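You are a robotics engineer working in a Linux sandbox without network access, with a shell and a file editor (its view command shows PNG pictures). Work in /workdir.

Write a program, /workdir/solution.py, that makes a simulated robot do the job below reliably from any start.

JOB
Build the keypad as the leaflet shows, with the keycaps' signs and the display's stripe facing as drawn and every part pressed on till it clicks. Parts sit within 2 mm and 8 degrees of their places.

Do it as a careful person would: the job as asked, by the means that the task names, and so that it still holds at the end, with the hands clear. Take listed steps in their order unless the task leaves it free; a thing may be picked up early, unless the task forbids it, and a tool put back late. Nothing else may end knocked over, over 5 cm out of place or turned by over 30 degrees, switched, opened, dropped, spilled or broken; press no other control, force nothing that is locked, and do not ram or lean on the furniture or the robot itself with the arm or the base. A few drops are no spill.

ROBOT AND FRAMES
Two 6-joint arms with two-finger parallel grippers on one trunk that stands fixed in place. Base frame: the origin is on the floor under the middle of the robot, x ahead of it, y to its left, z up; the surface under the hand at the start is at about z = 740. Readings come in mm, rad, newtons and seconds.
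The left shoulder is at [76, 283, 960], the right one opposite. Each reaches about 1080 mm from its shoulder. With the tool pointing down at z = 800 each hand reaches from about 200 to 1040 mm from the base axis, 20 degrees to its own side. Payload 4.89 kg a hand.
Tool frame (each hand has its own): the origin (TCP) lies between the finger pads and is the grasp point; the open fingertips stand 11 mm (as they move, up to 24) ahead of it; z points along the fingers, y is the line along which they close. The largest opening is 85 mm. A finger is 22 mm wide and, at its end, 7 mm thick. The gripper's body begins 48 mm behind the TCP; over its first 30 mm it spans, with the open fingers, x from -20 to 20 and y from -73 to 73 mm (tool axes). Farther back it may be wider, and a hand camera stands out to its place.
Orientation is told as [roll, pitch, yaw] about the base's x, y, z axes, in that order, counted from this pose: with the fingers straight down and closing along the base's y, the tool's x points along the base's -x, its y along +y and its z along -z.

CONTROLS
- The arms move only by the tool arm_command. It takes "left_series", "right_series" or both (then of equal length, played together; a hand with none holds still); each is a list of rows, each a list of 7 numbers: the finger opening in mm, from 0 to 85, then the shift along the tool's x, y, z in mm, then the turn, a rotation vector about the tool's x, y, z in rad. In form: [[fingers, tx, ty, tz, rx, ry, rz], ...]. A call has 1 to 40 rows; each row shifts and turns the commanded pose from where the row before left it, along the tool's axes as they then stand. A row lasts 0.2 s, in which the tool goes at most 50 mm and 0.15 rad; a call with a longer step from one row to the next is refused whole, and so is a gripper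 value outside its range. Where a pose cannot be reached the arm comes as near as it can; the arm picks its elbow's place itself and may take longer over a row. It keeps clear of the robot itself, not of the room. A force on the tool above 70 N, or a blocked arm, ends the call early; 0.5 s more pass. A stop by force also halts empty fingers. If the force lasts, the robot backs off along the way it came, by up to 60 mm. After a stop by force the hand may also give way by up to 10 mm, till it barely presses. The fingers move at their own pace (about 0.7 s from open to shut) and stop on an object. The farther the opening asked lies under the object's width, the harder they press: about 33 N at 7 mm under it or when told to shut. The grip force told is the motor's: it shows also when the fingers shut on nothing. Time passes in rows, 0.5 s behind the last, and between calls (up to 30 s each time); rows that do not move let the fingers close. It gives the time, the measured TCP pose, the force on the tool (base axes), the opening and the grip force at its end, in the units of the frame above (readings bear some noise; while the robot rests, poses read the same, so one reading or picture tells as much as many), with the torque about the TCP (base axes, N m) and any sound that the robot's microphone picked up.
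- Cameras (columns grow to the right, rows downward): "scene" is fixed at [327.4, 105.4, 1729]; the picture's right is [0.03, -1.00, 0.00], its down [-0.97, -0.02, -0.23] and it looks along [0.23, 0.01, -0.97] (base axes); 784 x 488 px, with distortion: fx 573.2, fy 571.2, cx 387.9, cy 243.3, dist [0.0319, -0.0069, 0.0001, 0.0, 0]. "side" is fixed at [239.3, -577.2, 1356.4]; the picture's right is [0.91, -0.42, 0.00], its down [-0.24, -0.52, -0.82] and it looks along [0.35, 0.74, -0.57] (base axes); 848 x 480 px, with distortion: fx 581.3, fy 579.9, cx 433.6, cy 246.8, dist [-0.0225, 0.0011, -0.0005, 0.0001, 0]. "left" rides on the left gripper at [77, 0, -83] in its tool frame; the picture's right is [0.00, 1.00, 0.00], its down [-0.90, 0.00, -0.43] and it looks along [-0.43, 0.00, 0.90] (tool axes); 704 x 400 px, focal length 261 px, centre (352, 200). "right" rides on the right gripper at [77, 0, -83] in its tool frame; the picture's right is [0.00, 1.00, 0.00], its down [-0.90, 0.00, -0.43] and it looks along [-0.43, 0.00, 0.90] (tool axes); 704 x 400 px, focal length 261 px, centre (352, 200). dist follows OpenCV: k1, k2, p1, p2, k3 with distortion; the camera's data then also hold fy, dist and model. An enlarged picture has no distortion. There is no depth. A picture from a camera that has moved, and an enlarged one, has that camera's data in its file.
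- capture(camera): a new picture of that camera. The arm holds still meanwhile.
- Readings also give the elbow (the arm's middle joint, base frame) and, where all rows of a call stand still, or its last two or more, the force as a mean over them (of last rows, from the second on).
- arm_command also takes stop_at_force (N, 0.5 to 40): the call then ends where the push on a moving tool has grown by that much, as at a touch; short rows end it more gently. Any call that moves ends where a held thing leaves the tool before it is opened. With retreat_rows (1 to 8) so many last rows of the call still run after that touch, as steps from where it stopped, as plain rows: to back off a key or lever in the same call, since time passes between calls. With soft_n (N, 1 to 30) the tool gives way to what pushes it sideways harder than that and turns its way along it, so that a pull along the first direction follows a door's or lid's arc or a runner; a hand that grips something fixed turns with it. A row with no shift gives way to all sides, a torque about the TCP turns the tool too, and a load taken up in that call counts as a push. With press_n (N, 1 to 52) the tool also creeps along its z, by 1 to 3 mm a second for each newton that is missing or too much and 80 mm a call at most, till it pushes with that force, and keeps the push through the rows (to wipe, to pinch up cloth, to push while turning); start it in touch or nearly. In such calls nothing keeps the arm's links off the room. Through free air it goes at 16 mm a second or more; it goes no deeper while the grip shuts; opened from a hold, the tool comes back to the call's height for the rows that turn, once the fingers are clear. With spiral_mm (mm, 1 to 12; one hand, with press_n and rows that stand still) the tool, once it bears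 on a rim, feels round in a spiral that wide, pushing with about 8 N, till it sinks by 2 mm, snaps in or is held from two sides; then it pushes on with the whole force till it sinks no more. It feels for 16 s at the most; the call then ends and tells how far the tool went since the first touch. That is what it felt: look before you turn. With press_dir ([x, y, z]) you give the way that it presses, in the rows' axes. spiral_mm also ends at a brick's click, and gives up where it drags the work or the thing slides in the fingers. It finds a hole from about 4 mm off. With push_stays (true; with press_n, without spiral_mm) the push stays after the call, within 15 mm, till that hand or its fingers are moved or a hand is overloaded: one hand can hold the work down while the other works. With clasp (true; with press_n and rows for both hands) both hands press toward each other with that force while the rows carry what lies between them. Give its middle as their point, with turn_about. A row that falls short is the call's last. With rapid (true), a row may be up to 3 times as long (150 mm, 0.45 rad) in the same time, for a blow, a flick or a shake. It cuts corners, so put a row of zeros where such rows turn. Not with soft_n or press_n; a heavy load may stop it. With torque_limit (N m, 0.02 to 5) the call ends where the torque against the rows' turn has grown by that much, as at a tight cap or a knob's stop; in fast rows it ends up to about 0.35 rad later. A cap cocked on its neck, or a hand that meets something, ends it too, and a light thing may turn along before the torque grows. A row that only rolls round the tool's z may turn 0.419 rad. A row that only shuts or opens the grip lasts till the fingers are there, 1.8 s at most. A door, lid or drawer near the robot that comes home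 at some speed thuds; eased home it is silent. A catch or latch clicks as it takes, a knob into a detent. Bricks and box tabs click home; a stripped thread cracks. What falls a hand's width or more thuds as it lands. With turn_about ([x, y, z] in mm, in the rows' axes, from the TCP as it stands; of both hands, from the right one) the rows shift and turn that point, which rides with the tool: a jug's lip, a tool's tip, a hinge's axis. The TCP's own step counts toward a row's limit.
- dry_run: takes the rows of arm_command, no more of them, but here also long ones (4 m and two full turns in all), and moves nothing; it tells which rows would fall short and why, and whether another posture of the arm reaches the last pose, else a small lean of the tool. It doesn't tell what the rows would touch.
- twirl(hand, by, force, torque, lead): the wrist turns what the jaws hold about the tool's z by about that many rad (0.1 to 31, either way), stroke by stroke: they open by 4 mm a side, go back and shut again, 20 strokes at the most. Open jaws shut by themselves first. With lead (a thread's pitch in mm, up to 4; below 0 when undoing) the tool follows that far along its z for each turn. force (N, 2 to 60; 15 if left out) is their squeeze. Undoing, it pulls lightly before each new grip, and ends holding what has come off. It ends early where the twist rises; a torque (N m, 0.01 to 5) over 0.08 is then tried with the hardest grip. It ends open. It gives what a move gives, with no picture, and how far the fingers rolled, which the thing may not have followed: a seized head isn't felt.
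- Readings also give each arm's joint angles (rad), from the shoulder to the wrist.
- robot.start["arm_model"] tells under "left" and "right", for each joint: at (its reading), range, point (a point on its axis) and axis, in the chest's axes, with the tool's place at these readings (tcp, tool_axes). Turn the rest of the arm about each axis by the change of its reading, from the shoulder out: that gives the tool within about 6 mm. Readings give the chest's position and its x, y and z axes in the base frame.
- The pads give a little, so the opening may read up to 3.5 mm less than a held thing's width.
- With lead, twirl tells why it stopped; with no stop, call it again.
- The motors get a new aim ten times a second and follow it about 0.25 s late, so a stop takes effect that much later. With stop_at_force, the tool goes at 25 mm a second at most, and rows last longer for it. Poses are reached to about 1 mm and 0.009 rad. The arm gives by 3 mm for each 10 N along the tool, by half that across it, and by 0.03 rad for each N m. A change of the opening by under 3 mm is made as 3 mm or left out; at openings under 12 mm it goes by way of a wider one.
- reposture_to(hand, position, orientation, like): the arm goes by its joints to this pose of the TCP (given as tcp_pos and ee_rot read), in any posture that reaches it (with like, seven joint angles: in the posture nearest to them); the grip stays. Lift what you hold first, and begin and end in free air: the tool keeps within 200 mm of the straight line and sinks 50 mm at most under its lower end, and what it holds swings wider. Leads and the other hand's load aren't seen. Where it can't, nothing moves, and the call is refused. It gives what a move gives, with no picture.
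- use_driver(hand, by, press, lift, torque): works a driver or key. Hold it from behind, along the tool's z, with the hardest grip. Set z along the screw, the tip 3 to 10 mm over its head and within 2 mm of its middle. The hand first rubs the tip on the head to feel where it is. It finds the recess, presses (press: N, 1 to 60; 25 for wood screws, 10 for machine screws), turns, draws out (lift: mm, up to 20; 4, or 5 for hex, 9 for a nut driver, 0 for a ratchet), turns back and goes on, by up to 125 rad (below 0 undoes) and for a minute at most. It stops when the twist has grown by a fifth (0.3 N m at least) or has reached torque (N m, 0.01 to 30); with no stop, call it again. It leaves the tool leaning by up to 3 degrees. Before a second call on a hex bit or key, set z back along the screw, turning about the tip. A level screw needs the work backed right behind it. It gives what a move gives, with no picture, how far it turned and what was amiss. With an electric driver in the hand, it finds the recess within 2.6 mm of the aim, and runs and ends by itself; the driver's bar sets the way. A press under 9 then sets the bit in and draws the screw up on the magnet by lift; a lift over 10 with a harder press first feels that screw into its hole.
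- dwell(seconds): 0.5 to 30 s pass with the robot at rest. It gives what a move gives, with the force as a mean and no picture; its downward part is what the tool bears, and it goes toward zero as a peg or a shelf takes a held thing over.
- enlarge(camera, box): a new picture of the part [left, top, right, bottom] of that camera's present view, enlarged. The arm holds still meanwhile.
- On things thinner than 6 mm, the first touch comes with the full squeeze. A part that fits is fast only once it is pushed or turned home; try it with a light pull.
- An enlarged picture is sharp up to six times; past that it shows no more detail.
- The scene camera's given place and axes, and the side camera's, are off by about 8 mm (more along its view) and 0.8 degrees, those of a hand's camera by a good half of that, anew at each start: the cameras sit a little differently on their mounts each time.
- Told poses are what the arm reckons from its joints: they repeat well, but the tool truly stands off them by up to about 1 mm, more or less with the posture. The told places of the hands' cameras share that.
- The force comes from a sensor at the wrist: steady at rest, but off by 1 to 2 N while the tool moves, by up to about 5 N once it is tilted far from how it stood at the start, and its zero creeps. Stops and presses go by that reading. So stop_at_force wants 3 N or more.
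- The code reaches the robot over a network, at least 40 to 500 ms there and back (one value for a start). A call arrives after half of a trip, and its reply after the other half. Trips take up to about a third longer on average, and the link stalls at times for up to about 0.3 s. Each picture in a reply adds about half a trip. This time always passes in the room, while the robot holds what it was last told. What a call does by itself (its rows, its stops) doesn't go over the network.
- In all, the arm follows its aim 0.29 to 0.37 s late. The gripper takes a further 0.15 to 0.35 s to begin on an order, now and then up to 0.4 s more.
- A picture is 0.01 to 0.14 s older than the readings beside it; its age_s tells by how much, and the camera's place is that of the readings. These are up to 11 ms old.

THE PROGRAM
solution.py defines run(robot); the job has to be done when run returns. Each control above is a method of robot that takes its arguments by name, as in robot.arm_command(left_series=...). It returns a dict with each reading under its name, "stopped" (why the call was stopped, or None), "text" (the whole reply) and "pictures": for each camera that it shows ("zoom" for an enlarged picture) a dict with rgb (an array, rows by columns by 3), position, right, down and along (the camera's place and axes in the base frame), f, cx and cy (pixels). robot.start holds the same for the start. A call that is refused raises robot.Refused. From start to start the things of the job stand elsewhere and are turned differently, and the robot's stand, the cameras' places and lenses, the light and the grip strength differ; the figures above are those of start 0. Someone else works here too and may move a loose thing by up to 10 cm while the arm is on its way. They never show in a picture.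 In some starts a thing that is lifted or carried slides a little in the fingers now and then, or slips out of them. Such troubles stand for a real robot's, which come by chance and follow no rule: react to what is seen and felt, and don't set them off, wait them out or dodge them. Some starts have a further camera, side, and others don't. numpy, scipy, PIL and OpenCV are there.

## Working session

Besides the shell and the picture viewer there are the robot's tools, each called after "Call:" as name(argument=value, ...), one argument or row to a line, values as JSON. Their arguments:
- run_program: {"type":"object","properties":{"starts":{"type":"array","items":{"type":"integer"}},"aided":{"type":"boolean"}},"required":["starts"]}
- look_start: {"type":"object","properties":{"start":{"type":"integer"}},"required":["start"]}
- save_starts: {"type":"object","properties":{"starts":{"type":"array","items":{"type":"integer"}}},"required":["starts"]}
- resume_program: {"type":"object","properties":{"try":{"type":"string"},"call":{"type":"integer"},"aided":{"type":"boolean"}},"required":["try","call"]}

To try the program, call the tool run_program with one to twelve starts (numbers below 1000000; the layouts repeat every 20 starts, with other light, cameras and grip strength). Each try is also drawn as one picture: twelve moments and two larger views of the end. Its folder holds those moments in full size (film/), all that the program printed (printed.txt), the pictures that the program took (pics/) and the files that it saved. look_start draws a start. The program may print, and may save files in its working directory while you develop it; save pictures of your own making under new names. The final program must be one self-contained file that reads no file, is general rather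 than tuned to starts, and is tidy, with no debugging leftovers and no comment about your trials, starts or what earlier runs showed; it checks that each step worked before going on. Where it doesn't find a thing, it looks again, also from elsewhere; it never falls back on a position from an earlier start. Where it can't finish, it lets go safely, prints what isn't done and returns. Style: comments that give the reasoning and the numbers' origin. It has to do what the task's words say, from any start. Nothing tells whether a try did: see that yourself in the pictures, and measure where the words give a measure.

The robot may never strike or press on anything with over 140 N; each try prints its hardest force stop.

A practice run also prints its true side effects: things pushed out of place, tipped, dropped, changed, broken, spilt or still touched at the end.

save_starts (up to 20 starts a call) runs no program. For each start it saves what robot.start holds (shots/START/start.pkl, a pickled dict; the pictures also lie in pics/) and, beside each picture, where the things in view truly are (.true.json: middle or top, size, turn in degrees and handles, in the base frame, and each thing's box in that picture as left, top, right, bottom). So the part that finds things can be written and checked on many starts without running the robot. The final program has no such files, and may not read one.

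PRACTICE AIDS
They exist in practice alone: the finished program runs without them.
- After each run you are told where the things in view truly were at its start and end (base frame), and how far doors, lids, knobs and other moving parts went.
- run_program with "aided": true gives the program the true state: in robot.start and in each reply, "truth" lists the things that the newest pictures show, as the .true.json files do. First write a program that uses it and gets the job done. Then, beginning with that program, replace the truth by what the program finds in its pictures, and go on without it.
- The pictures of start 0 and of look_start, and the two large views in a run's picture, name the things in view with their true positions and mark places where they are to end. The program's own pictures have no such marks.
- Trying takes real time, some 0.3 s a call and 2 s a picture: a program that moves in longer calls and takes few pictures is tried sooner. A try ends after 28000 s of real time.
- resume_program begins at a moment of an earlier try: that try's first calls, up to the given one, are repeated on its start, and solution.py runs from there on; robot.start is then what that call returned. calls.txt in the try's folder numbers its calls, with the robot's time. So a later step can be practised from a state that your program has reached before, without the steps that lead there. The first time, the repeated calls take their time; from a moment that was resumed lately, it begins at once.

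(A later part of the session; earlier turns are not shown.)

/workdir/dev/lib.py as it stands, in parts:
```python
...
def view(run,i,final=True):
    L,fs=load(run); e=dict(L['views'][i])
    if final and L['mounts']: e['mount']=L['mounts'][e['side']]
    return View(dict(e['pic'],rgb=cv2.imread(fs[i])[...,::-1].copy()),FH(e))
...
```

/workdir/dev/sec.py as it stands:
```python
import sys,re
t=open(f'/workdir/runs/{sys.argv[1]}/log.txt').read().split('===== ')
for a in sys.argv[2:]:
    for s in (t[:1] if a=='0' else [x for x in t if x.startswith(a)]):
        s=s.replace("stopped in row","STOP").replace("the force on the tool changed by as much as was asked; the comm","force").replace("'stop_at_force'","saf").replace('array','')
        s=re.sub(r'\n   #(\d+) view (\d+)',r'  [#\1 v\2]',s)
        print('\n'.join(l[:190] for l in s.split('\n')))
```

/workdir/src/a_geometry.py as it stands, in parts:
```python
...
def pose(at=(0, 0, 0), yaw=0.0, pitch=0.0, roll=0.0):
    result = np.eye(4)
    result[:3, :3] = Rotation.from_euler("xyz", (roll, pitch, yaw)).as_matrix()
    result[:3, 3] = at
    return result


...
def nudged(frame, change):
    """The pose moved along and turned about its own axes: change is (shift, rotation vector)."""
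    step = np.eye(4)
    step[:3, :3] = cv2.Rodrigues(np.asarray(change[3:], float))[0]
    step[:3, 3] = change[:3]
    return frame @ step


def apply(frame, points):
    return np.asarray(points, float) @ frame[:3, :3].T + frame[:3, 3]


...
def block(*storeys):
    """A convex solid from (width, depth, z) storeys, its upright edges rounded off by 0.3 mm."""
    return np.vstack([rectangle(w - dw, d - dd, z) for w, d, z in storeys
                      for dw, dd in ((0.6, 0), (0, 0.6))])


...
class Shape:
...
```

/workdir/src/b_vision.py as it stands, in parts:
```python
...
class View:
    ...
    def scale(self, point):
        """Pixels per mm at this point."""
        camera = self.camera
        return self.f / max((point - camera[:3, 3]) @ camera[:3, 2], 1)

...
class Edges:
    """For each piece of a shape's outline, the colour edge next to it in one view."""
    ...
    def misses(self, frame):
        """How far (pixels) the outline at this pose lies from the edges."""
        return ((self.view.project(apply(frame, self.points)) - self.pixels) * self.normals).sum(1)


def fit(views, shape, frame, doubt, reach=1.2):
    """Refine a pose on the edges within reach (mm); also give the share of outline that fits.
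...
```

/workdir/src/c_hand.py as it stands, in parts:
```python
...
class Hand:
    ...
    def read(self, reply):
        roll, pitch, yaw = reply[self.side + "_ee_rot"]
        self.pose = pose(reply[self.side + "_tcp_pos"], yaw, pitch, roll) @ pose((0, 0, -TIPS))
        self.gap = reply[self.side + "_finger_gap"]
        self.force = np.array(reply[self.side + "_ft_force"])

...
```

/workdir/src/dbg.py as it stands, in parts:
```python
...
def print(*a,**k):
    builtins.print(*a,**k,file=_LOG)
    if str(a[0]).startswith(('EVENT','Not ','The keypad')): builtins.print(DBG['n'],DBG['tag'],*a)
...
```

View /workdir/view/g.png

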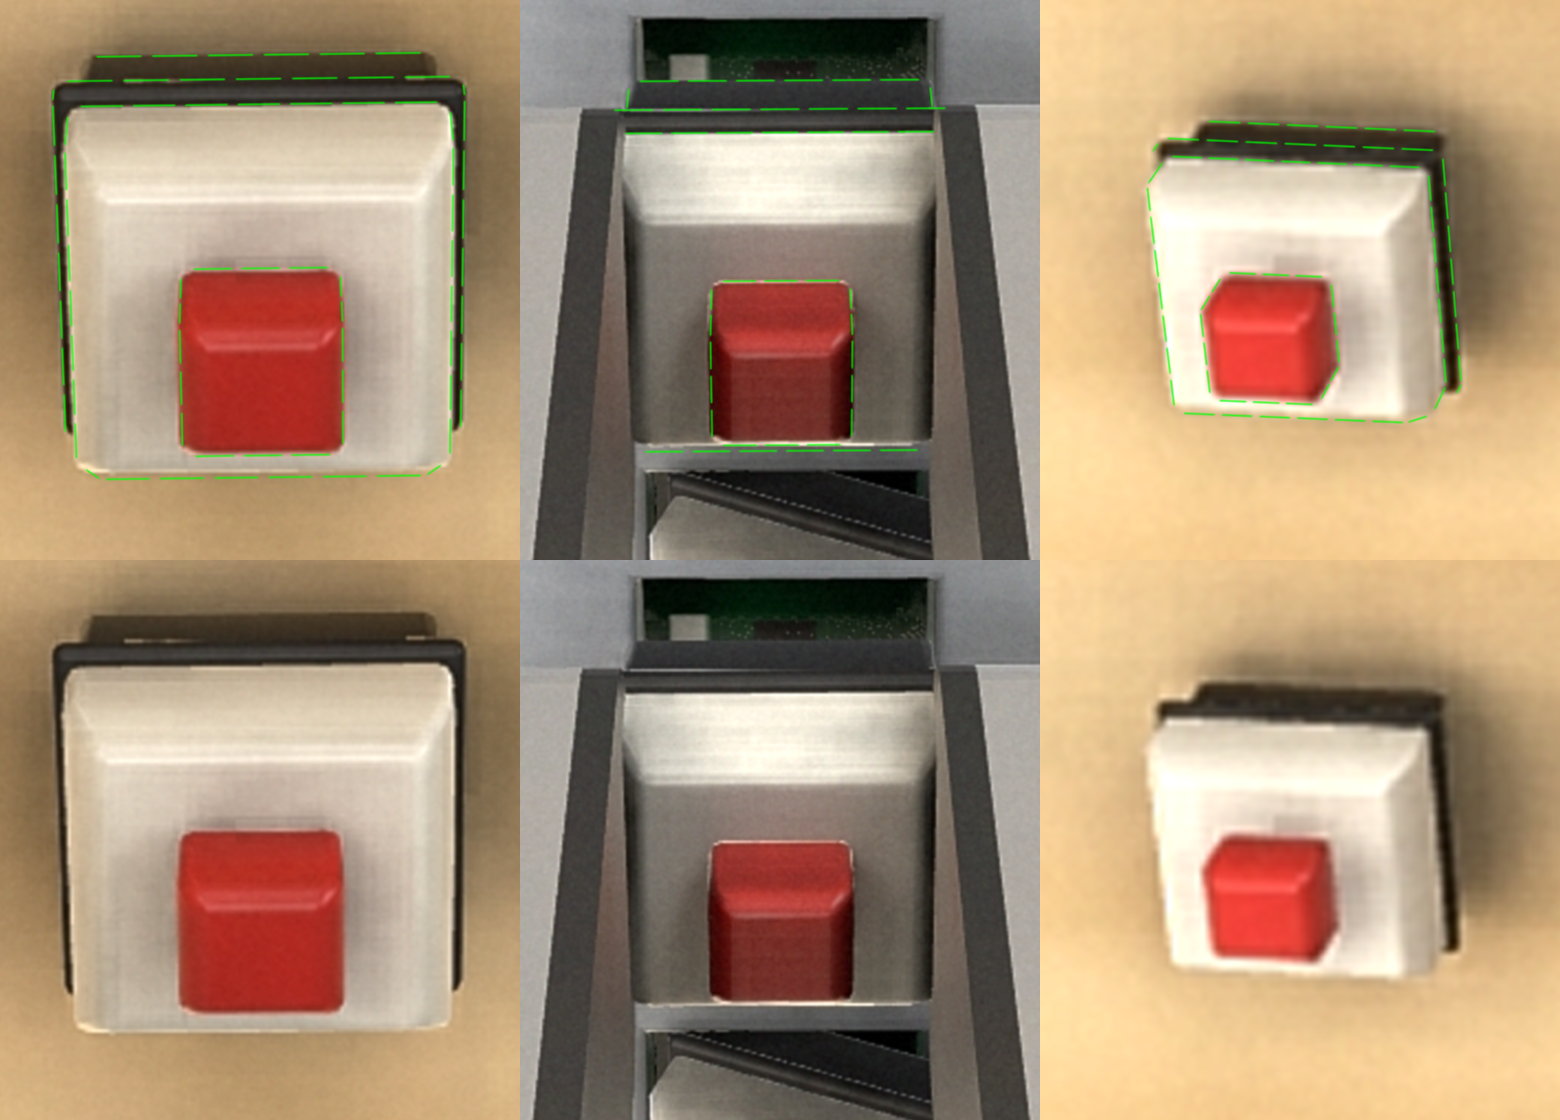

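```bash
cd /workdir && cat > dev/t11.py <<'EOF'
exec(open('/workdir/dev/lib.py').read())
import re
def pp(s): a=np.array(s.replace('|','').split(),float); return pose(a[:3],*np.radians(a[:2:-1]))
def instances(run,prefix):
    txt=open(f'runs/{run}/log.txt').read()
    plate=dict(zip(('left','right'),[float(x) for x in re.findall(r'plate \([-\d.]+ [-\d.]+ ([\d.]+)',txt)]))
    for s in txt.split('===== ')[1:]:
        if not s.startswith(prefix): continue
        for m in re.finditer(r'view (\d+)\nwide[^\n]*\nfirst[^\n]*\nclear[^\n]*\n(?:   #[^\n]*gap[^\n]*\n)+   #\d+ view (\d+)\nsecond \((.*?)\)',s):
            vs=[view(run,int(m[1])),view(run,int(m[2]))]; f=pp(m[3]); f[2,3]=plate[vs[0].hand.side]-20
            yield vs,f
def sw(g): return Shape([block((g[0],g[0],g[1]),(g[0],g[0],g[2]),(g[3],g[3],g[4])),block((g[5],g[5],g[6]),(g[5],g[5],g[7]),(g[8],g[8],g[1])),block((g[9],g[9],g[10]),(g[9],g[9],g[6])),block((g[11],g[11],g[12]),(g[11],g[11],g[10]))],[])
g=np.array([6.0,11,13.4,4.4,15,14.5,6,8.4,11.6,15.6,5.2,13.7,1.3])
I=[x for r in (0,3,5,6,7) for x in list(instances(f'013_start{r}','switch'))[:5]]
print(len(I))
from scipy.spatial import cKDTree
def bary(shape,pts):
    # each point as a blend of two model corners
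    P=np.vstack(shape.solids); out=[]
    own=np.concatenate([[k]*len(s) for k,s in enumerate(shape.solids)])
    i,j=np.nonzero((own[:,None]==own)&(np.arange(len(P))[:,None]<np.arange(len(P))))
    d=P[j]-P[i]; L=(d*d).sum(1)
    for p in pts:
        t=np.clip(((p-P[i])*d).sum(1)/L,0,1); k=(np.linalg.norm(P[i]+t[:,None]*d-p,axis=1)+1e-6*L).argmin(); out.append((i[k],j[k],t[k]))
    return np.array(out)
g0=g.copy(); F=[f for _,f in I]
for it in range(4):
    sh=sw(g); E=[]; shares=[]
    for k,(vs,_) in enumerate(I):
        F[k],s=fit(vs,sh,F[k],(1,1,0,0,0,.1),.8); shares.append(s)
        for v in vs:
            e=Edges(v,sh,F[k],max(2,.4*v.scale(F[k][:3,3]))); E.append((k,e,bary(sh,e.points)))
    def err(x):
        P=np.vstack(sw(x[:13]).solids); r=[]
        for k,e,b in E:
            e.points=P[b[:,0].astype(int)]*(1-b[:,2:])+P[b[:,1].astype(int)]*b[:,2:]
            r.append(e.misses(nudged(F[k],(*x[13+2*k:15+2*k],0,0,0,0))))
        return np.concatenate(r+[(x[:13]-g0)*1.0])
    x=least_squares(err,np.r_[g,np.zeros(2*len(I))],loss='cauchy',f_scale=.7,max_nfev=15).x; g=x[:13]
    print(np.round(g,2),np.mean(shares).round(3),np.min(shares).round(2))
EOF
python3 dev/t11.py
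```

```text
25
[ 5.94 11.37 14.2   4.55 15.36 14.55  6.41  9.07 11.66 15.46  5.29 13.46  1.26] 0.851 0.5
[ 5.94 11.5  14.32  4.67 15.36 14.53  6.52  9.29 11.59 15.38  5.35 13.45  1.38] 0.887 0.5
[ 5.94 11.53 14.35  4.91 15.22 14.53  6.56  9.31 11.6  14.88  4.9  13.43  1.4 ] 0.875 0.51
[ 5.94 11.53 14.36  4.68 15.39 14.53  6.57  9.31 11.58 15.47  5.47 13.4   1.38] 0.86 0.47
```

```bash
cd /workdir && python3 - <<'EOF'
import re,glob,collections
import numpy as np
D=collections.defaultdict(list)
for f in sorted(glob.glob('runs/013_start*/log.txt')):
    for s in open(f).read().split('===== ')[1:]:
        tag=s.split('\n')[0]
        m=re.findall(r'\nafter \((.*?)\) ([\d.]+)',s)
        if m and 'no click' not in s and 'on rim' not in s:
            D[tag[:6] if tag.startswith('switch') else tag].append([*np.array(m[-1][0].replace('|','').split(),float)[[0,1,2,5]],float(m[-1][1])])
for k,v in D.items(): v=np.array(v); print(k,len(v),np.median(v,0).round(2),v.std(0).round(2))
EOF
python3 dev/sec.py 013_start6 "left knob" "blue" | grep -v "^wide" | tail -42; python3 dev/sec.py 013_start7 "switch 5" | tail -22
```

```text
switch 35 [-0.1   0.    0.3  -0.1   0.79] [0.24 0.45 0.77 0.39 0.04]
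red keycap 5 [-0.2  0.  -0.4  0.   1. ] [0.26 0.09 0.27 0.53 0.  ]
yellow keycap 5 [ 0.2  0.2  0.3 -0.1  1. ] [0.1  0.1  0.2  0.19 0.  ]
white keycap 5 [-0.1  0.3  0.5  0.2  1. ] [0.21 0.26 0.24 0.28 0.05]
purple keycap 5 [ 0.1 -0.1  0.  -0.2  1. ] [0.12 0.15 0.24 0.45 0.  ]
blue keycap 4 [ 0.05 -0.3  -0.15 -0.2   1.  ] [0.15 0.4  0.29 0.65 0.2 ]
orange keycap 5 [-0.8 -0.2  0.5  0.   1. ] [0.74 1.05 1.66 0.39 0.14]
green keycap 5 [-0.2  0.7  0.2  0.1  1. ] [0.42 0.36 0.24 0.19 0.  ]
black keycap 5 [-0.3   0.8   0.1   0.3   0.54] [0.6  2.35 4.18 0.2  0.23]
left knob 3 [0.1  0.1  0.2  0.   0.97] [0.29 0.41 0.34 0.   0.04]
right knob 5 [ 0.2 -0.1  0.5  0.   1. ] [0.15 0.36 0.32 0.   0.01]
display 2 [-0.65  0.1   0.45 -0.2   1.  ] [0.05 0.2  0.35 0.4  0.  ]
   #428 r 22 (540.6 -24.7 759.3 | 0.0 0.0 24.2) gap 21.2 F [-2.3 -4.1 31.6] {saf: 33}  
EVENT press again
   #429 r 22 (540.6 -24.5 759.4 | 0.1 0.2 24.2) gap 21.2 F [-4.1 -0.3  5.9] {saf: 38} STOP 17 (right hand): force 
EVENT press again
   #430 r 22 (540.6 -24.5 759.3 | -0.0 0.2 24.2) gap 21.2 F [-4.4 -0.8  5.9] {saf: 40} STOP 18 (right hand): force 
EVENT press again
pressed (1.4 -0.0 -7.4 | -0.1 -0.1 0.0) False
EVENT no click
   #431 r 1 (540.2 -24.0 759.7 | 0.1 0.0 24.2) gap 24.8 F [-0.9  1.6  0.9]   
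   #432 r 1 (541.4 -25.2 783.7 | 0.0 -0.1 24.2) gap 25.3 F [-0.1  0.2  0.2]     [#433 v109]
after (0.3 -0.3 0.8 | 0.0 0.0 0.0) 1.0

blue keycap
   #325 r 1 (536.9 -120.7 798.4 | 0.2 -0.0 -66.5) gap 22.1 F [0.2 0.1 0.1]   
   #326 r 9 (750.2 -204.3 807.3 | -0.2 0.5 0.1) gap 28.1 F [-0.2  0.3  0.7]     [#327 v85]
first (750.5 -203.7 739.1 | 0.0 0.0 -151.4) 1.0
clear 34.1
   #328 r 4 (751.2 -202.9 797.0 | 0.0 0.2 28.8) gap 28.1 F [ 0.1 -0.1  0.9]   
   #329 r 1 (750.4 -203.8 770.9 | 0.0 0.2 28.7) gap 28.1 F [0.8 0.  0.6]     [#330 v86]
second (750.6 -203.8 738.4 | 0.0 0.0 -151.3) 0.98 1.0
   #331 r 6 (750.8 -203.3 742.7 | 0.0 0.2 28.7) gap 28.1 F [-0.3 -0.2  0.3] {saf: 8}  
   #332 r 1 (750.7 -203.3 742.7 | 0.0 0.2 28.7) gap 17.9 F [0.  0.  0.2]   
   #333 r 2 (750.6 -203.5 797.8 | 0.0 0.2 28.7) gap 17.9 F [-0.1  0.2  0.2]   
   #334 r 13 (478.0 -59.2 797.2 | -0.2 0.0 -65.9) gap 17.9 F [0.1 0.5 0.6]   
   #335 r 4 (478.3 -59.2 778.5 | -0.1 -0.1 -66.0) gap 17.9 F [-0.2  0.1  0.7] {saf: 8}    [#336 v87]
held (-0.3 0.0 -4.3 | -0.0 0.2 180.0) (-0.7 -0.1 -3.7 | -0.0 0.2 180.0) 1.0  [#337 v88]
case (527.1 -80.9 758.7 | 0.0 0.0 -66.0) (526.8 -81.1 759.2 | 0.0 0.0 -66.2) 1.0 45
   #338 r 1 (477.4 -59.9 774.6 | -0.2 -0.1 -66.0) gap 17.9 F [0.3 0.  0.5]   
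   #339 r 1 (478.3 -59.2 774.4 | -0.2 -0.1 -66.0) gap 17.9 F [ 0.1 -0.2  0.5]   
   #340 r 8 (478.2 -59.1 769.7 | -0.1 -0.1 -66.0) gap 17.9 F [ 0.  -0.3  1.2] {saf: 7} STOP 7 (right hand): forcea 
touch (-0.0 -0.3 0.8 | 0.1 0.3 0.1)
   #341 r 22 (478.1 -58.9 769.6 | 0.3 -0.1 -66.0) gap 17.9 F [-1.1 -0.7  5.5] {saf: 33} STOP 14 (right hand): force HEARD pop
EVENT press again
   #342 r 22 (477.9 -58.9 769.7 | 0.4 -0.1 -65.9) gap 17.9 F [0.6 0.8 3.4] {saf: 38} STOP 17 (right hand): force 
EVENT press again
   #343 r 22 (477.8 -59.1 768.7 | 0.3 -0.3 -66.0) gap 17.9 F [-0.7 -0.8  2.9] {saf: 40} STOP 18 (right hand): force HEARD snap, snap
pressed (0.1 0.0 -0.2 | -0.3 0.5 0.1) True
   #344 r 1 (477.2 -59.0 769.0 | -0.2 0.1 -66.0) gap 21.6 F [-3.2 -0.4  5. ]   
   #345 r 1 (478.0 -59.4 792.5 | -0.2 0.0 -66.0) gap 22.1 F [-0.3 -0.1 -0.3]     [#346 v89]
after (0.3 -0.4 -0.3 | 0.0 0.0 -0.4) 0.53
EVENT after (0.3 -0.4 -0.3 | 0.0 0.0 -0.4) 0.5254237288135594

   #180 l 2 (594.2 65.7 797.2 | 0.1 0.4 18.7) gap 14.4 F [ 0.3 -0.4  0. ]   
   #181 l 10 (383.8 199.4 798.3 | 0.2 0.2 -12.7) gap 14.4 F [ 0.2 -0.9  0.1]   
   #182 l 5 (383.5 199.0 772.9 | 0.2 0.3 -12.7) gap 14.4 F [ 0.  -0.6  0.7] {saf: 8}    [#183 v50]
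held (0.5 0.0 -6.6 | -0.1 -0.3 0.2) (1.5 0.3 -8.4 | -0.1 -0.3 0.2) 0.69
EVENT held changed (0.5 0.0 -6.6 | -0.1 -0.3 0.2) (1.5 0.3 -8.4 | -0.1 -0.3 0.2) 0.6888888888888889  [#184 v51]
case (337.0 171.8 760.1 | 0.0 0.0 167.6) (335.9 172.3 760.6 | 0.0 0.0 167.7) 1.0 116
   #185 l 1 (381.7 199.2 770.7 | 0.2 0.2 -12.7) gap 14.4 F [ 0.5 -0.1  0.9]   
   #186 l 9 (381.4 199.4 766.6 | 0.2 0.3 -12.7) gap 14.4 F [ 0.6 -0.1  1.5] {saf: 7} STOP 6 (left hand): forcean 
touch (-0.4 0.6 2.6 | 0.1 -0.0 -0.1)
   #187 l 22 (382.3 199.3 765.7 | 0.2 0.3 -12.7) gap 14.4 F [ 1.  -0.5  1.6] {saf: 33} STOP 14 (left hand): forcea 
EVENT press again
   #188 l 22 (382.4 199.3 765.6 | 0.1 0.3 -12.7) gap 14.4 F [ 0.6 -0.6  1.1] {saf: 38} STOP 15 (left hand): forcea 
EVENT press again
   #189 l 22 (382.6 199.4 764.4 | 0.2 0.3 -12.7) gap 15.6 F [0.6 0.8 1.2] {saf: 40} STOP 16 (left hand): the force on the tool passed its limit at 70 N (the readings are 
EVENT press again
pressed (0.8 0.8 0.4 | 0.1 -0.0 -0.1) False
EVENT no click
   #190 l 1 (382.5 199.4 764.4 | 0.2 0.3 -12.7) gap 19.2 F [0.4 0.4 0.1]   
   #191 l 1 (382.5 199.6 789.5 | 0.2 0.2 -12.7) gap 19.2 F [-0.1 -0.1  0.1]     [#192 v52]
after (5.0 0.3 -11.6 | 0.0 0.0 -0.1) 0.46
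EVENT after (5.0 0.3 -11.6 | 0.0 0.0 -0.1) 0.4605263157894737
```

```bash
cd /workdir && grep -h -o "HEARD.*" runs/01[0-3]_*/log.txt | sort | uniq -c; grep -B3 -A3 "HEARD.*pop" runs/01[0-3]_*/log.txt | cut -c1-210 | head -70
```

```text
      1 HEARD pop
    133 HEARD snap
      1 HEARD snap, pop
      2 HEARD snap, snap
      1 HEARD thud
runs/013_start6/log.txt-   #339 r 1 (478.3 -59.2 774.4 | -0.2 -0.1 -66.0) gap 17.9 F [ 0.1 -0.2  0.5]   
runs/013_start6/log.txt-   #340 r 8 (478.2 -59.1 769.7 | -0.1 -0.1 -66.0) gap 17.9 F [ 0.  -0.3  1.2] {'stop_at_force': 7} stopped in row 7 (right hand): the force on the tool changed by as much as was asked; t
runs/013_start6/log.txt-touch (-0.0 -0.3 0.8 | 0.1 0.3 0.1)
runs/013_start6/log.txt:   #341 r 22 (478.1 -58.9 769.6 | 0.3 -0.1 -66.0) gap 17.9 F [-1.1 -0.7  5.5] {'stop_at_force': 33} stopped in row 14 (right hand): the force on the tool changed by as much as was asked;
runs/013_start6/log.txt-EVENT press again
runs/013_start6/log.txt-   #342 r 22 (477.9 -58.9 769.7 | 0.4 -0.1 -65.9) gap 17.9 F [0.6 0.8 3.4] {'stop_at_force': 38} stopped in row 17 (right hand): the force on the tool changed by as much as was asked; th
runs/013_start6/log.txt-EVENT press again
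--
runs/013_start6/log.txt-   #362 r 1 (489.5 -82.5 774.9 | -0.4 0.1 -66.7) gap 17.9 F [ 0.2 -0.3  0.6]   
runs/013_start6/log.txt-   #363 r 8 (489.7 -82.4 770.0 | -0.4 0.1 -66.7) gap 17.9 F [-0.5 -0.1  0.8] {'stop_at_force': 7} stopped in row 7 (right hand): the force on the tool changed by as much as was asked; th
runs/013_start6/log.txt-touch (-0.1 -0.2 1.0 | -0.0 -0.7 0.1)
runs/013_start6/log.txt:   #364 r 22 (489.5 -82.5 769.9 | 0.2 0.1 -66.5) gap 17.9 F [-0.1 -0.1  2.5] {'stop_at_force': 33} stopped in row 15 (right hand): the force on the tool changed by as much as was asked; 
runs/013_start6/log.txt-pressed (0.1 -0.2 0.9 | -0.0 -0.1 0.3) True
runs/013_start6/log.txt-   #365 r 1 (489.7 -82.5 769.9 | 0.3 0.1 -66.5) gap 22.1 F [0.  0.5 0.5]   
runs/013_start6/log.txt-   #366 r 1 (490.5 -82.7 793.1 | -0.2 -0.1 -67.0) gap 22.1 F [-0.4 -0.5  0.1]   
```

```bash
cd /workdir && python3 dev/sec.py 013_start6 "switch 5" | tail -16; ls runs/013_start6; grep -n -i "pop\|snap" runs/013_start6/calls.txt | head -5
```

```text
   #140 l 2 (522.7 72.6 797.5 | 0.1 0.1 7.6) gap 14.5 F [0.2 0.  0.4]   
   #141 l 10 (478.7 -55.7 797.4 | -0.0 0.1 -65.3) gap 14.5 F [0.5 0.3 0.9]   
   #142 l 5 (479.2 -54.8 770.6 | 0.0 0.2 -65.4) gap 14.5 F [ 0.7 -0.3  0.6] {saf: 8}    [#143 v39]
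held (0.8 0.0 -6.3 | -0.1 -0.1 0.0) (0.6 0.3 -5.7 | -0.1 -0.1 0.0) 0.82  [#144 v40]
case (529.6 -77.9 759.2 | 0.0 0.0 -65.1) (529.3 -77.9 759.3 | 0.0 0.0 -65.2) 0.96 91
   #145 l 1 (478.4 -55.4 766.6 | 0.0 0.2 -65.4) gap 14.5 F [0.8 0.2 1.5]   
   #146 l 1 (479.3 -55.1 766.7 | 0.0 0.2 -65.4) gap 14.5 F [ 1.  -0.1  0.7]   
   #147 l 1 (480.1 -55.8 766.8 | 0.0 0.2 -65.4) gap 14.5 F [0.1 0.1 0.6]   
   #148 l 9 (479.8 -56.4 760.8 | 0.0 0.2 -65.4) gap 14.5 F [ 0.3 -0.1  2.6] {saf: 7} STOP 7 (left hand): forcean 
touch (0.8 0.3 0.7 | -0.1 0.1 -0.1)
   #149 l 22 (479.7 -56.5 760.0 | -0.0 0.1 -65.3) gap 14.5 F [0.3 0.4 3.1] {saf: 33} STOP 17 (left hand): forcea HEARD snap
pressed (0.8 0.2 -0.1 | -0.1 0.0 -0.1) True
   #150 l 1 (479.7 -56.5 760.0 | 0.0 0.1 -65.4) gap 18.4 F [0.4 0.4 1.2]   
   #151 l 1 (479.4 -56.5 784.5 | 0.1 0.0 -65.4) gap 18.4 F [0.2 0.7 0.8]     [#152 v41]
after (0.0 -0.0 0.9 | 0.0 0.0 0.0) 0.79

calls.txt
film
film.png
log.pkl
log.txt
pics
printed.txt
solution.py
```

```bash
cd /workdir && sed -n 338,345p runs/013_start6/calls.txt | cut -c1-200; cat > solution.py <<'EOF'
import numpy as np
def run(robot):
    def show(r):
        print(r['right_tcp_pos'], np.round(np.degrees(r['right_ee_rot']),1), r['right_ft_force'], r['right_moment'], r.get('heard'), (r['stopped'] or '')[:40])
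    show(robot.start)
    for i in range(13):
        r = robot.arm_command(right_series=[[0,0,0,1,0,0,0]])
        show(r)
EOF
```

```text
338 607.3 s arm_command
339 608.5 s arm_command
340 610.8 s arm_command
341 614.4 s arm_command
342 618.7 s arm_command
343 623.2 s arm_command
344 625.3 s arm_command
345 626.6 s arm_command
```

Call:
resume_program(
  try="runs/013_start6",
  call=340,
)

```text
start 6: the program ran to its end; ended at 627 s after 13 calls; force stops 0; side effects: kp key blue is still touched; kp key red is still touched; picture: runs/015_start6/film.png
truly, at the start (base frame, mm): keypad case middle [531.0, -76.0, 756.0], turned -64.0 degrees; key switch middle [728.0, -245.0, 748.0], turned -175.0 degrees; key switch middle [633.0, 218.0, 748.0], turned -76.0 degrees; key switch middle [698.0, 8.0, 748.0], turned 127.0 degrees; key switch middle [527.0, 247.0, 748.0], turned -153.0 degrees; key switch middle [799.0, 52.0, 748.0], turned -94.0 degrees; key switch middle [522.0, 73.0, 748.0], turned 98.0 degrees; key switch middle [780.0, 91.0, 748.0], turned -180.0 degrees; key switch middle [642.0, 46.0, 748.0], turned 154.0 degrees; red keycap middle [479.0, -186.0, 745.0], turned 94.0 degrees; yellow keycap middle [674.0, -220.0, 745.0], turned 82.0 degrees; white keycap middle [601.0, -268.0, 745.0], turned -138.0 degrees; purple keycap middle [690.0, -44.0, 745.0], turned -91.0 degrees; blue keycap middle [751.0, -204.0, 745.0], turned 29.0 degrees; orange keycap middle [657.0, -9.0, 745.0], turned 87.0 degrees; green keycap middle [768.0, -130.0, 745.0], turned -106.0 degrees
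truly, at the end (base frame, mm): keypad case middle [528.0, -81.0, 756.0], turned -66.0 degrees; key switch middle [526.0, -96.0, 763.0], turned 114.0 degrees; key switch middle [500.0, -108.0, 763.0], turned -156.0 degrees; key switch middle [515.0, -72.0, 763.0], turned -156.0 degrees; key switch middle [511.0, -132.0, 763.0], turned 115.0 degrees; key switch middle [537.0, -121.0, 763.0], turned -156.0 degrees; key switch middle [478.0, -59.0, 763.0], turned 24.0 degrees; key switch middle [489.0, -83.0, 763.0], turned 114.0 degrees; key switch middle [504.0, -47.0, 763.0], turned -157.0 degrees; red keycap middle [504.0, -47.0, 771.0], turned -157.0 degrees; yellow keycap middle [515.0, -72.0, 771.0], turned -66.0 degrees; white keycap middle [526.0, -96.0, 771.0], turned 114.0 degrees; purple keycap middle [537.0, -121.0, 771.0], turned 113.0 degrees; blue keycap middle [478.0, -59.0, 771.0], turned -66.0 degrees; orange keycap middle [657.0, -9.0, 745.0], turned 87.0 degrees; green keycap middle [768.0, -130.0, 745.0], turned -106.0 degrees
[477.9, -59.3, 793.9] [ -0.1  -0.1 -66. ] [0.0, -0.3, 1.2] [0.06, -0.02, 0.03] None stopped in row 7 (right hand): the force
[477.9, -59.3, 793.9] [ -0.1  -0.1 -66. ] [-0.7, -0.5, 3.1] [0.04, -0.05, 0.02] None 
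[477.9, -59.3, 793.9] [ -0.1  -0.1 -66. ] [-1.4, -0.7, 5.6] [0.02, -0.04, 0.03] None 
[477.9, -59.3, 793.8] [  0.   -0.1 -66. ] [-1.8, -1.4, 8.5] [0.05, 0.0, 0.02] None 
[477.9, -59.3, 793.8] [  0.   -0.1 -66. ] [-2.6, -1.9, 10.6] [0.03, -0.02, 0.02] None 
[477.9, -59.2, 793.8] [  0.   -0.1 -66. ] [-3.2, -2.2, 13.6] [0.02, -0.02, 0.02] None 
[477.9, -59.2, 793.7] [  0.1  -0.1 -66. ] [-3.8, -3.0, 16.3] [0.07, 0.03, 0.03] None 
[477.9, -59.2, 793.7] [  0.1  -0.1 -66. ] [-4.5, -3.1, 18.7] [0.05, 0.01, 0.03] None 
[477.9, -59.2, 793.7] [  0.1  -0.1 -66. ] [-5.5, -3.7, 20.4] [0.07, -0.02, 0.03] None 
[477.9, -59.2, 793.6] [  0.2  -0.1 -66. ] [-5.7, -4.2, 22.6] [-0.02, -0.05, -0.04] None 
[477.8, -59.2, 793.6] [  0.2  -0.1 -65.9] [-6.3, -4.9, 26.0] [0.08, 0.01, 0.02] None 
[477.5, -59.1, 792.9] [  0.9  -0.1 -66. ] [-10.4, -5.9, 29.3] [0.26, -0.34, 0.02] snap 
[477.4, -59.1, 792.8] [  1.   -0.2 -66. ] [-8.7, -6.5, 28.2] [0.28, -0.36, 0.03] None 
[477.6, -58.8, 792.7] [  0.4  -0.1 -66.1] [-7.8, -5.1, 30.9] [0.05, -0.1, -0.07] None
```

```bash
cd /workdir && cat > solution.py <<'EOF'
import numpy as np
from scipy.spatial.transform import Rotation as R
def run(robot):
    def show(r):
        print(r['right_tcp_pos'], np.round(np.degrees(r['right_ee_rot']),1), r['right_ft_force'], r['right_moment'], r.get('heard'), (r['stopped'] or '')[:40])
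    r=robot.start; show(r)
    for i in range(8):
        F=np.array(r['right_ft_force'])
        d=R.from_euler('xyz',r['right_ee_rot']).inv().apply([.13*F[0],.13*F[1],-1.5])*[-1,1,-1]
        r = robot.arm_command(right_series=[[0,*map(float,d),0,0,0]])
        show(r)
EOF
```

```text
(no output)
```

Call:
resume_program(
  try="runs/013_start6",
  call=340,
)

```text
start 6: the program ran to its end; ended at 621 s after 8 calls; force stops 0; side effects: kp key blue is still touched; kp key red is still touched; picture: runs/016_start6/film.png
truly, at the start (base frame, mm): keypad case middle [531.0, -76.0, 756.0], turned -64.0 degrees; key switch middle [728.0, -245.0, 748.0], turned -175.0 degrees; key switch middle [633.0, 218.0, 748.0], turned -76.0 degrees; key switch middle [698.0, 8.0, 748.0], turned 127.0 degrees; key switch middle [527.0, 247.0, 748.0], turned -153.0 degrees; key switch middle [799.0, 52.0, 748.0], turned -94.0 degrees; key switch middle [522.0, 73.0, 748.0], turned 98.0 degrees; key switch middle [780.0, 91.0, 748.0], turned -180.0 degrees; key switch middle [642.0, 46.0, 748.0], turned 154.0 degrees; red keycap middle [479.0, -186.0, 745.0], turned 94.0 degrees; yellow keycap middle [674.0, -220.0, 745.0], turned 82.0 degrees; white keycap middle [601.0, -268.0, 745.0], turned -138.0 degrees; purple keycap middle [690.0, -44.0, 745.0], turned -91.0 degrees; blue keycap middle [751.0, -204.0, 745.0], turned 29.0 degrees; orange keycap middle [657.0, -9.0, 745.0], turned 87.0 degrees; green keycap middle [768.0, -130.0, 745.0], turned -106.0 degrees
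truly, at the end (base frame, mm): keypad case middle [528.0, -81.0, 756.0], turned -66.0 degrees; key switch middle [526.0, -96.0, 763.0], turned 114.0 degrees; key switch middle [500.0, -108.0, 763.0], turned -156.0 degrees; key switch middle [515.0, -72.0, 763.0], turned -156.0 degrees; key switch middle [511.0, -133.0, 763.0], turned 115.0 degrees; key switch middle [537.0, -121.0, 763.0], turned -156.0 degrees; key switch middle [478.0, -59.0, 763.0], turned 24.0 degrees; key switch middle [489.0, -83.0, 763.0], turned 114.0 degrees; key switch middle [504.0, -47.0, 763.0], turned -156.0 degrees; red keycap middle [504.0, -47.0, 771.0], turned -156.0 degrees; yellow keycap middle [515.0, -72.0, 771.0], turned -66.0 degrees; white keycap middle [526.0, -96.0, 771.0], turned 114.0 degrees; purple keycap middle [537.0, -121.0, 771.0], turned 113.0 degrees; blue keycap middle [478.0, -59.0, 771.0], turned -66.0 degrees; orange keycap middle [657.0, -9.0, 745.0], turned 87.0 degrees; green keycap middle [768.0, -130.0, 745.0], turned -106.0 degrees
[477.9, -59.3, 793.9] [ -0.1  -0.1 -66. ] [0.0, -0.3, 1.2] [0.06, -0.02, 0.03] None stopped in row 7 (right hand): the force
[477.9, -59.3, 793.9] [ -0.1  -0.1 -66. ] [-1.5, -1.1, 5.7] [0.03, -0.05, 0.02] None 
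[477.9, -59.3, 793.8] [  0.   -0.1 -66. ] [-2.1, -1.2, 8.1] [0.02, -0.03, 0.03] None 
[477.9, -59.3, 793.8] [  0.   -0.1 -66. ] [-2.5, -1.9, 11.1] [0.05, 0.01, 0.02] None 
[477.8, -59.3, 793.7] [  0.2   0.  -65.9] [-2.2, -0.8, 14.8] [0.07, -0.04, 0.03] None 
[477.8, -59.3, 793.7] [  0.2   0.  -65.9] [-2.8, -1.0, 17.8] [0.05, -0.03, 0.03] None 
[477.7, -59.2, 793.6] [  0.4  -0.2 -66. ] [-1.8, -3.7, 22.2] [0.06, -0.05, -0.01] None 
[477.1, -59.3, 792.8] [  1.1   0.  -66. ] [-4.6, -1.6, 22.2] [0.35, -0.37, 0.02] snap 
[477.2, -59.1, 792.7] [  0.5   0.1 -66. ] [-2.6, 0.2, 24.9] [0.13, -0.08, -0.01] None
```

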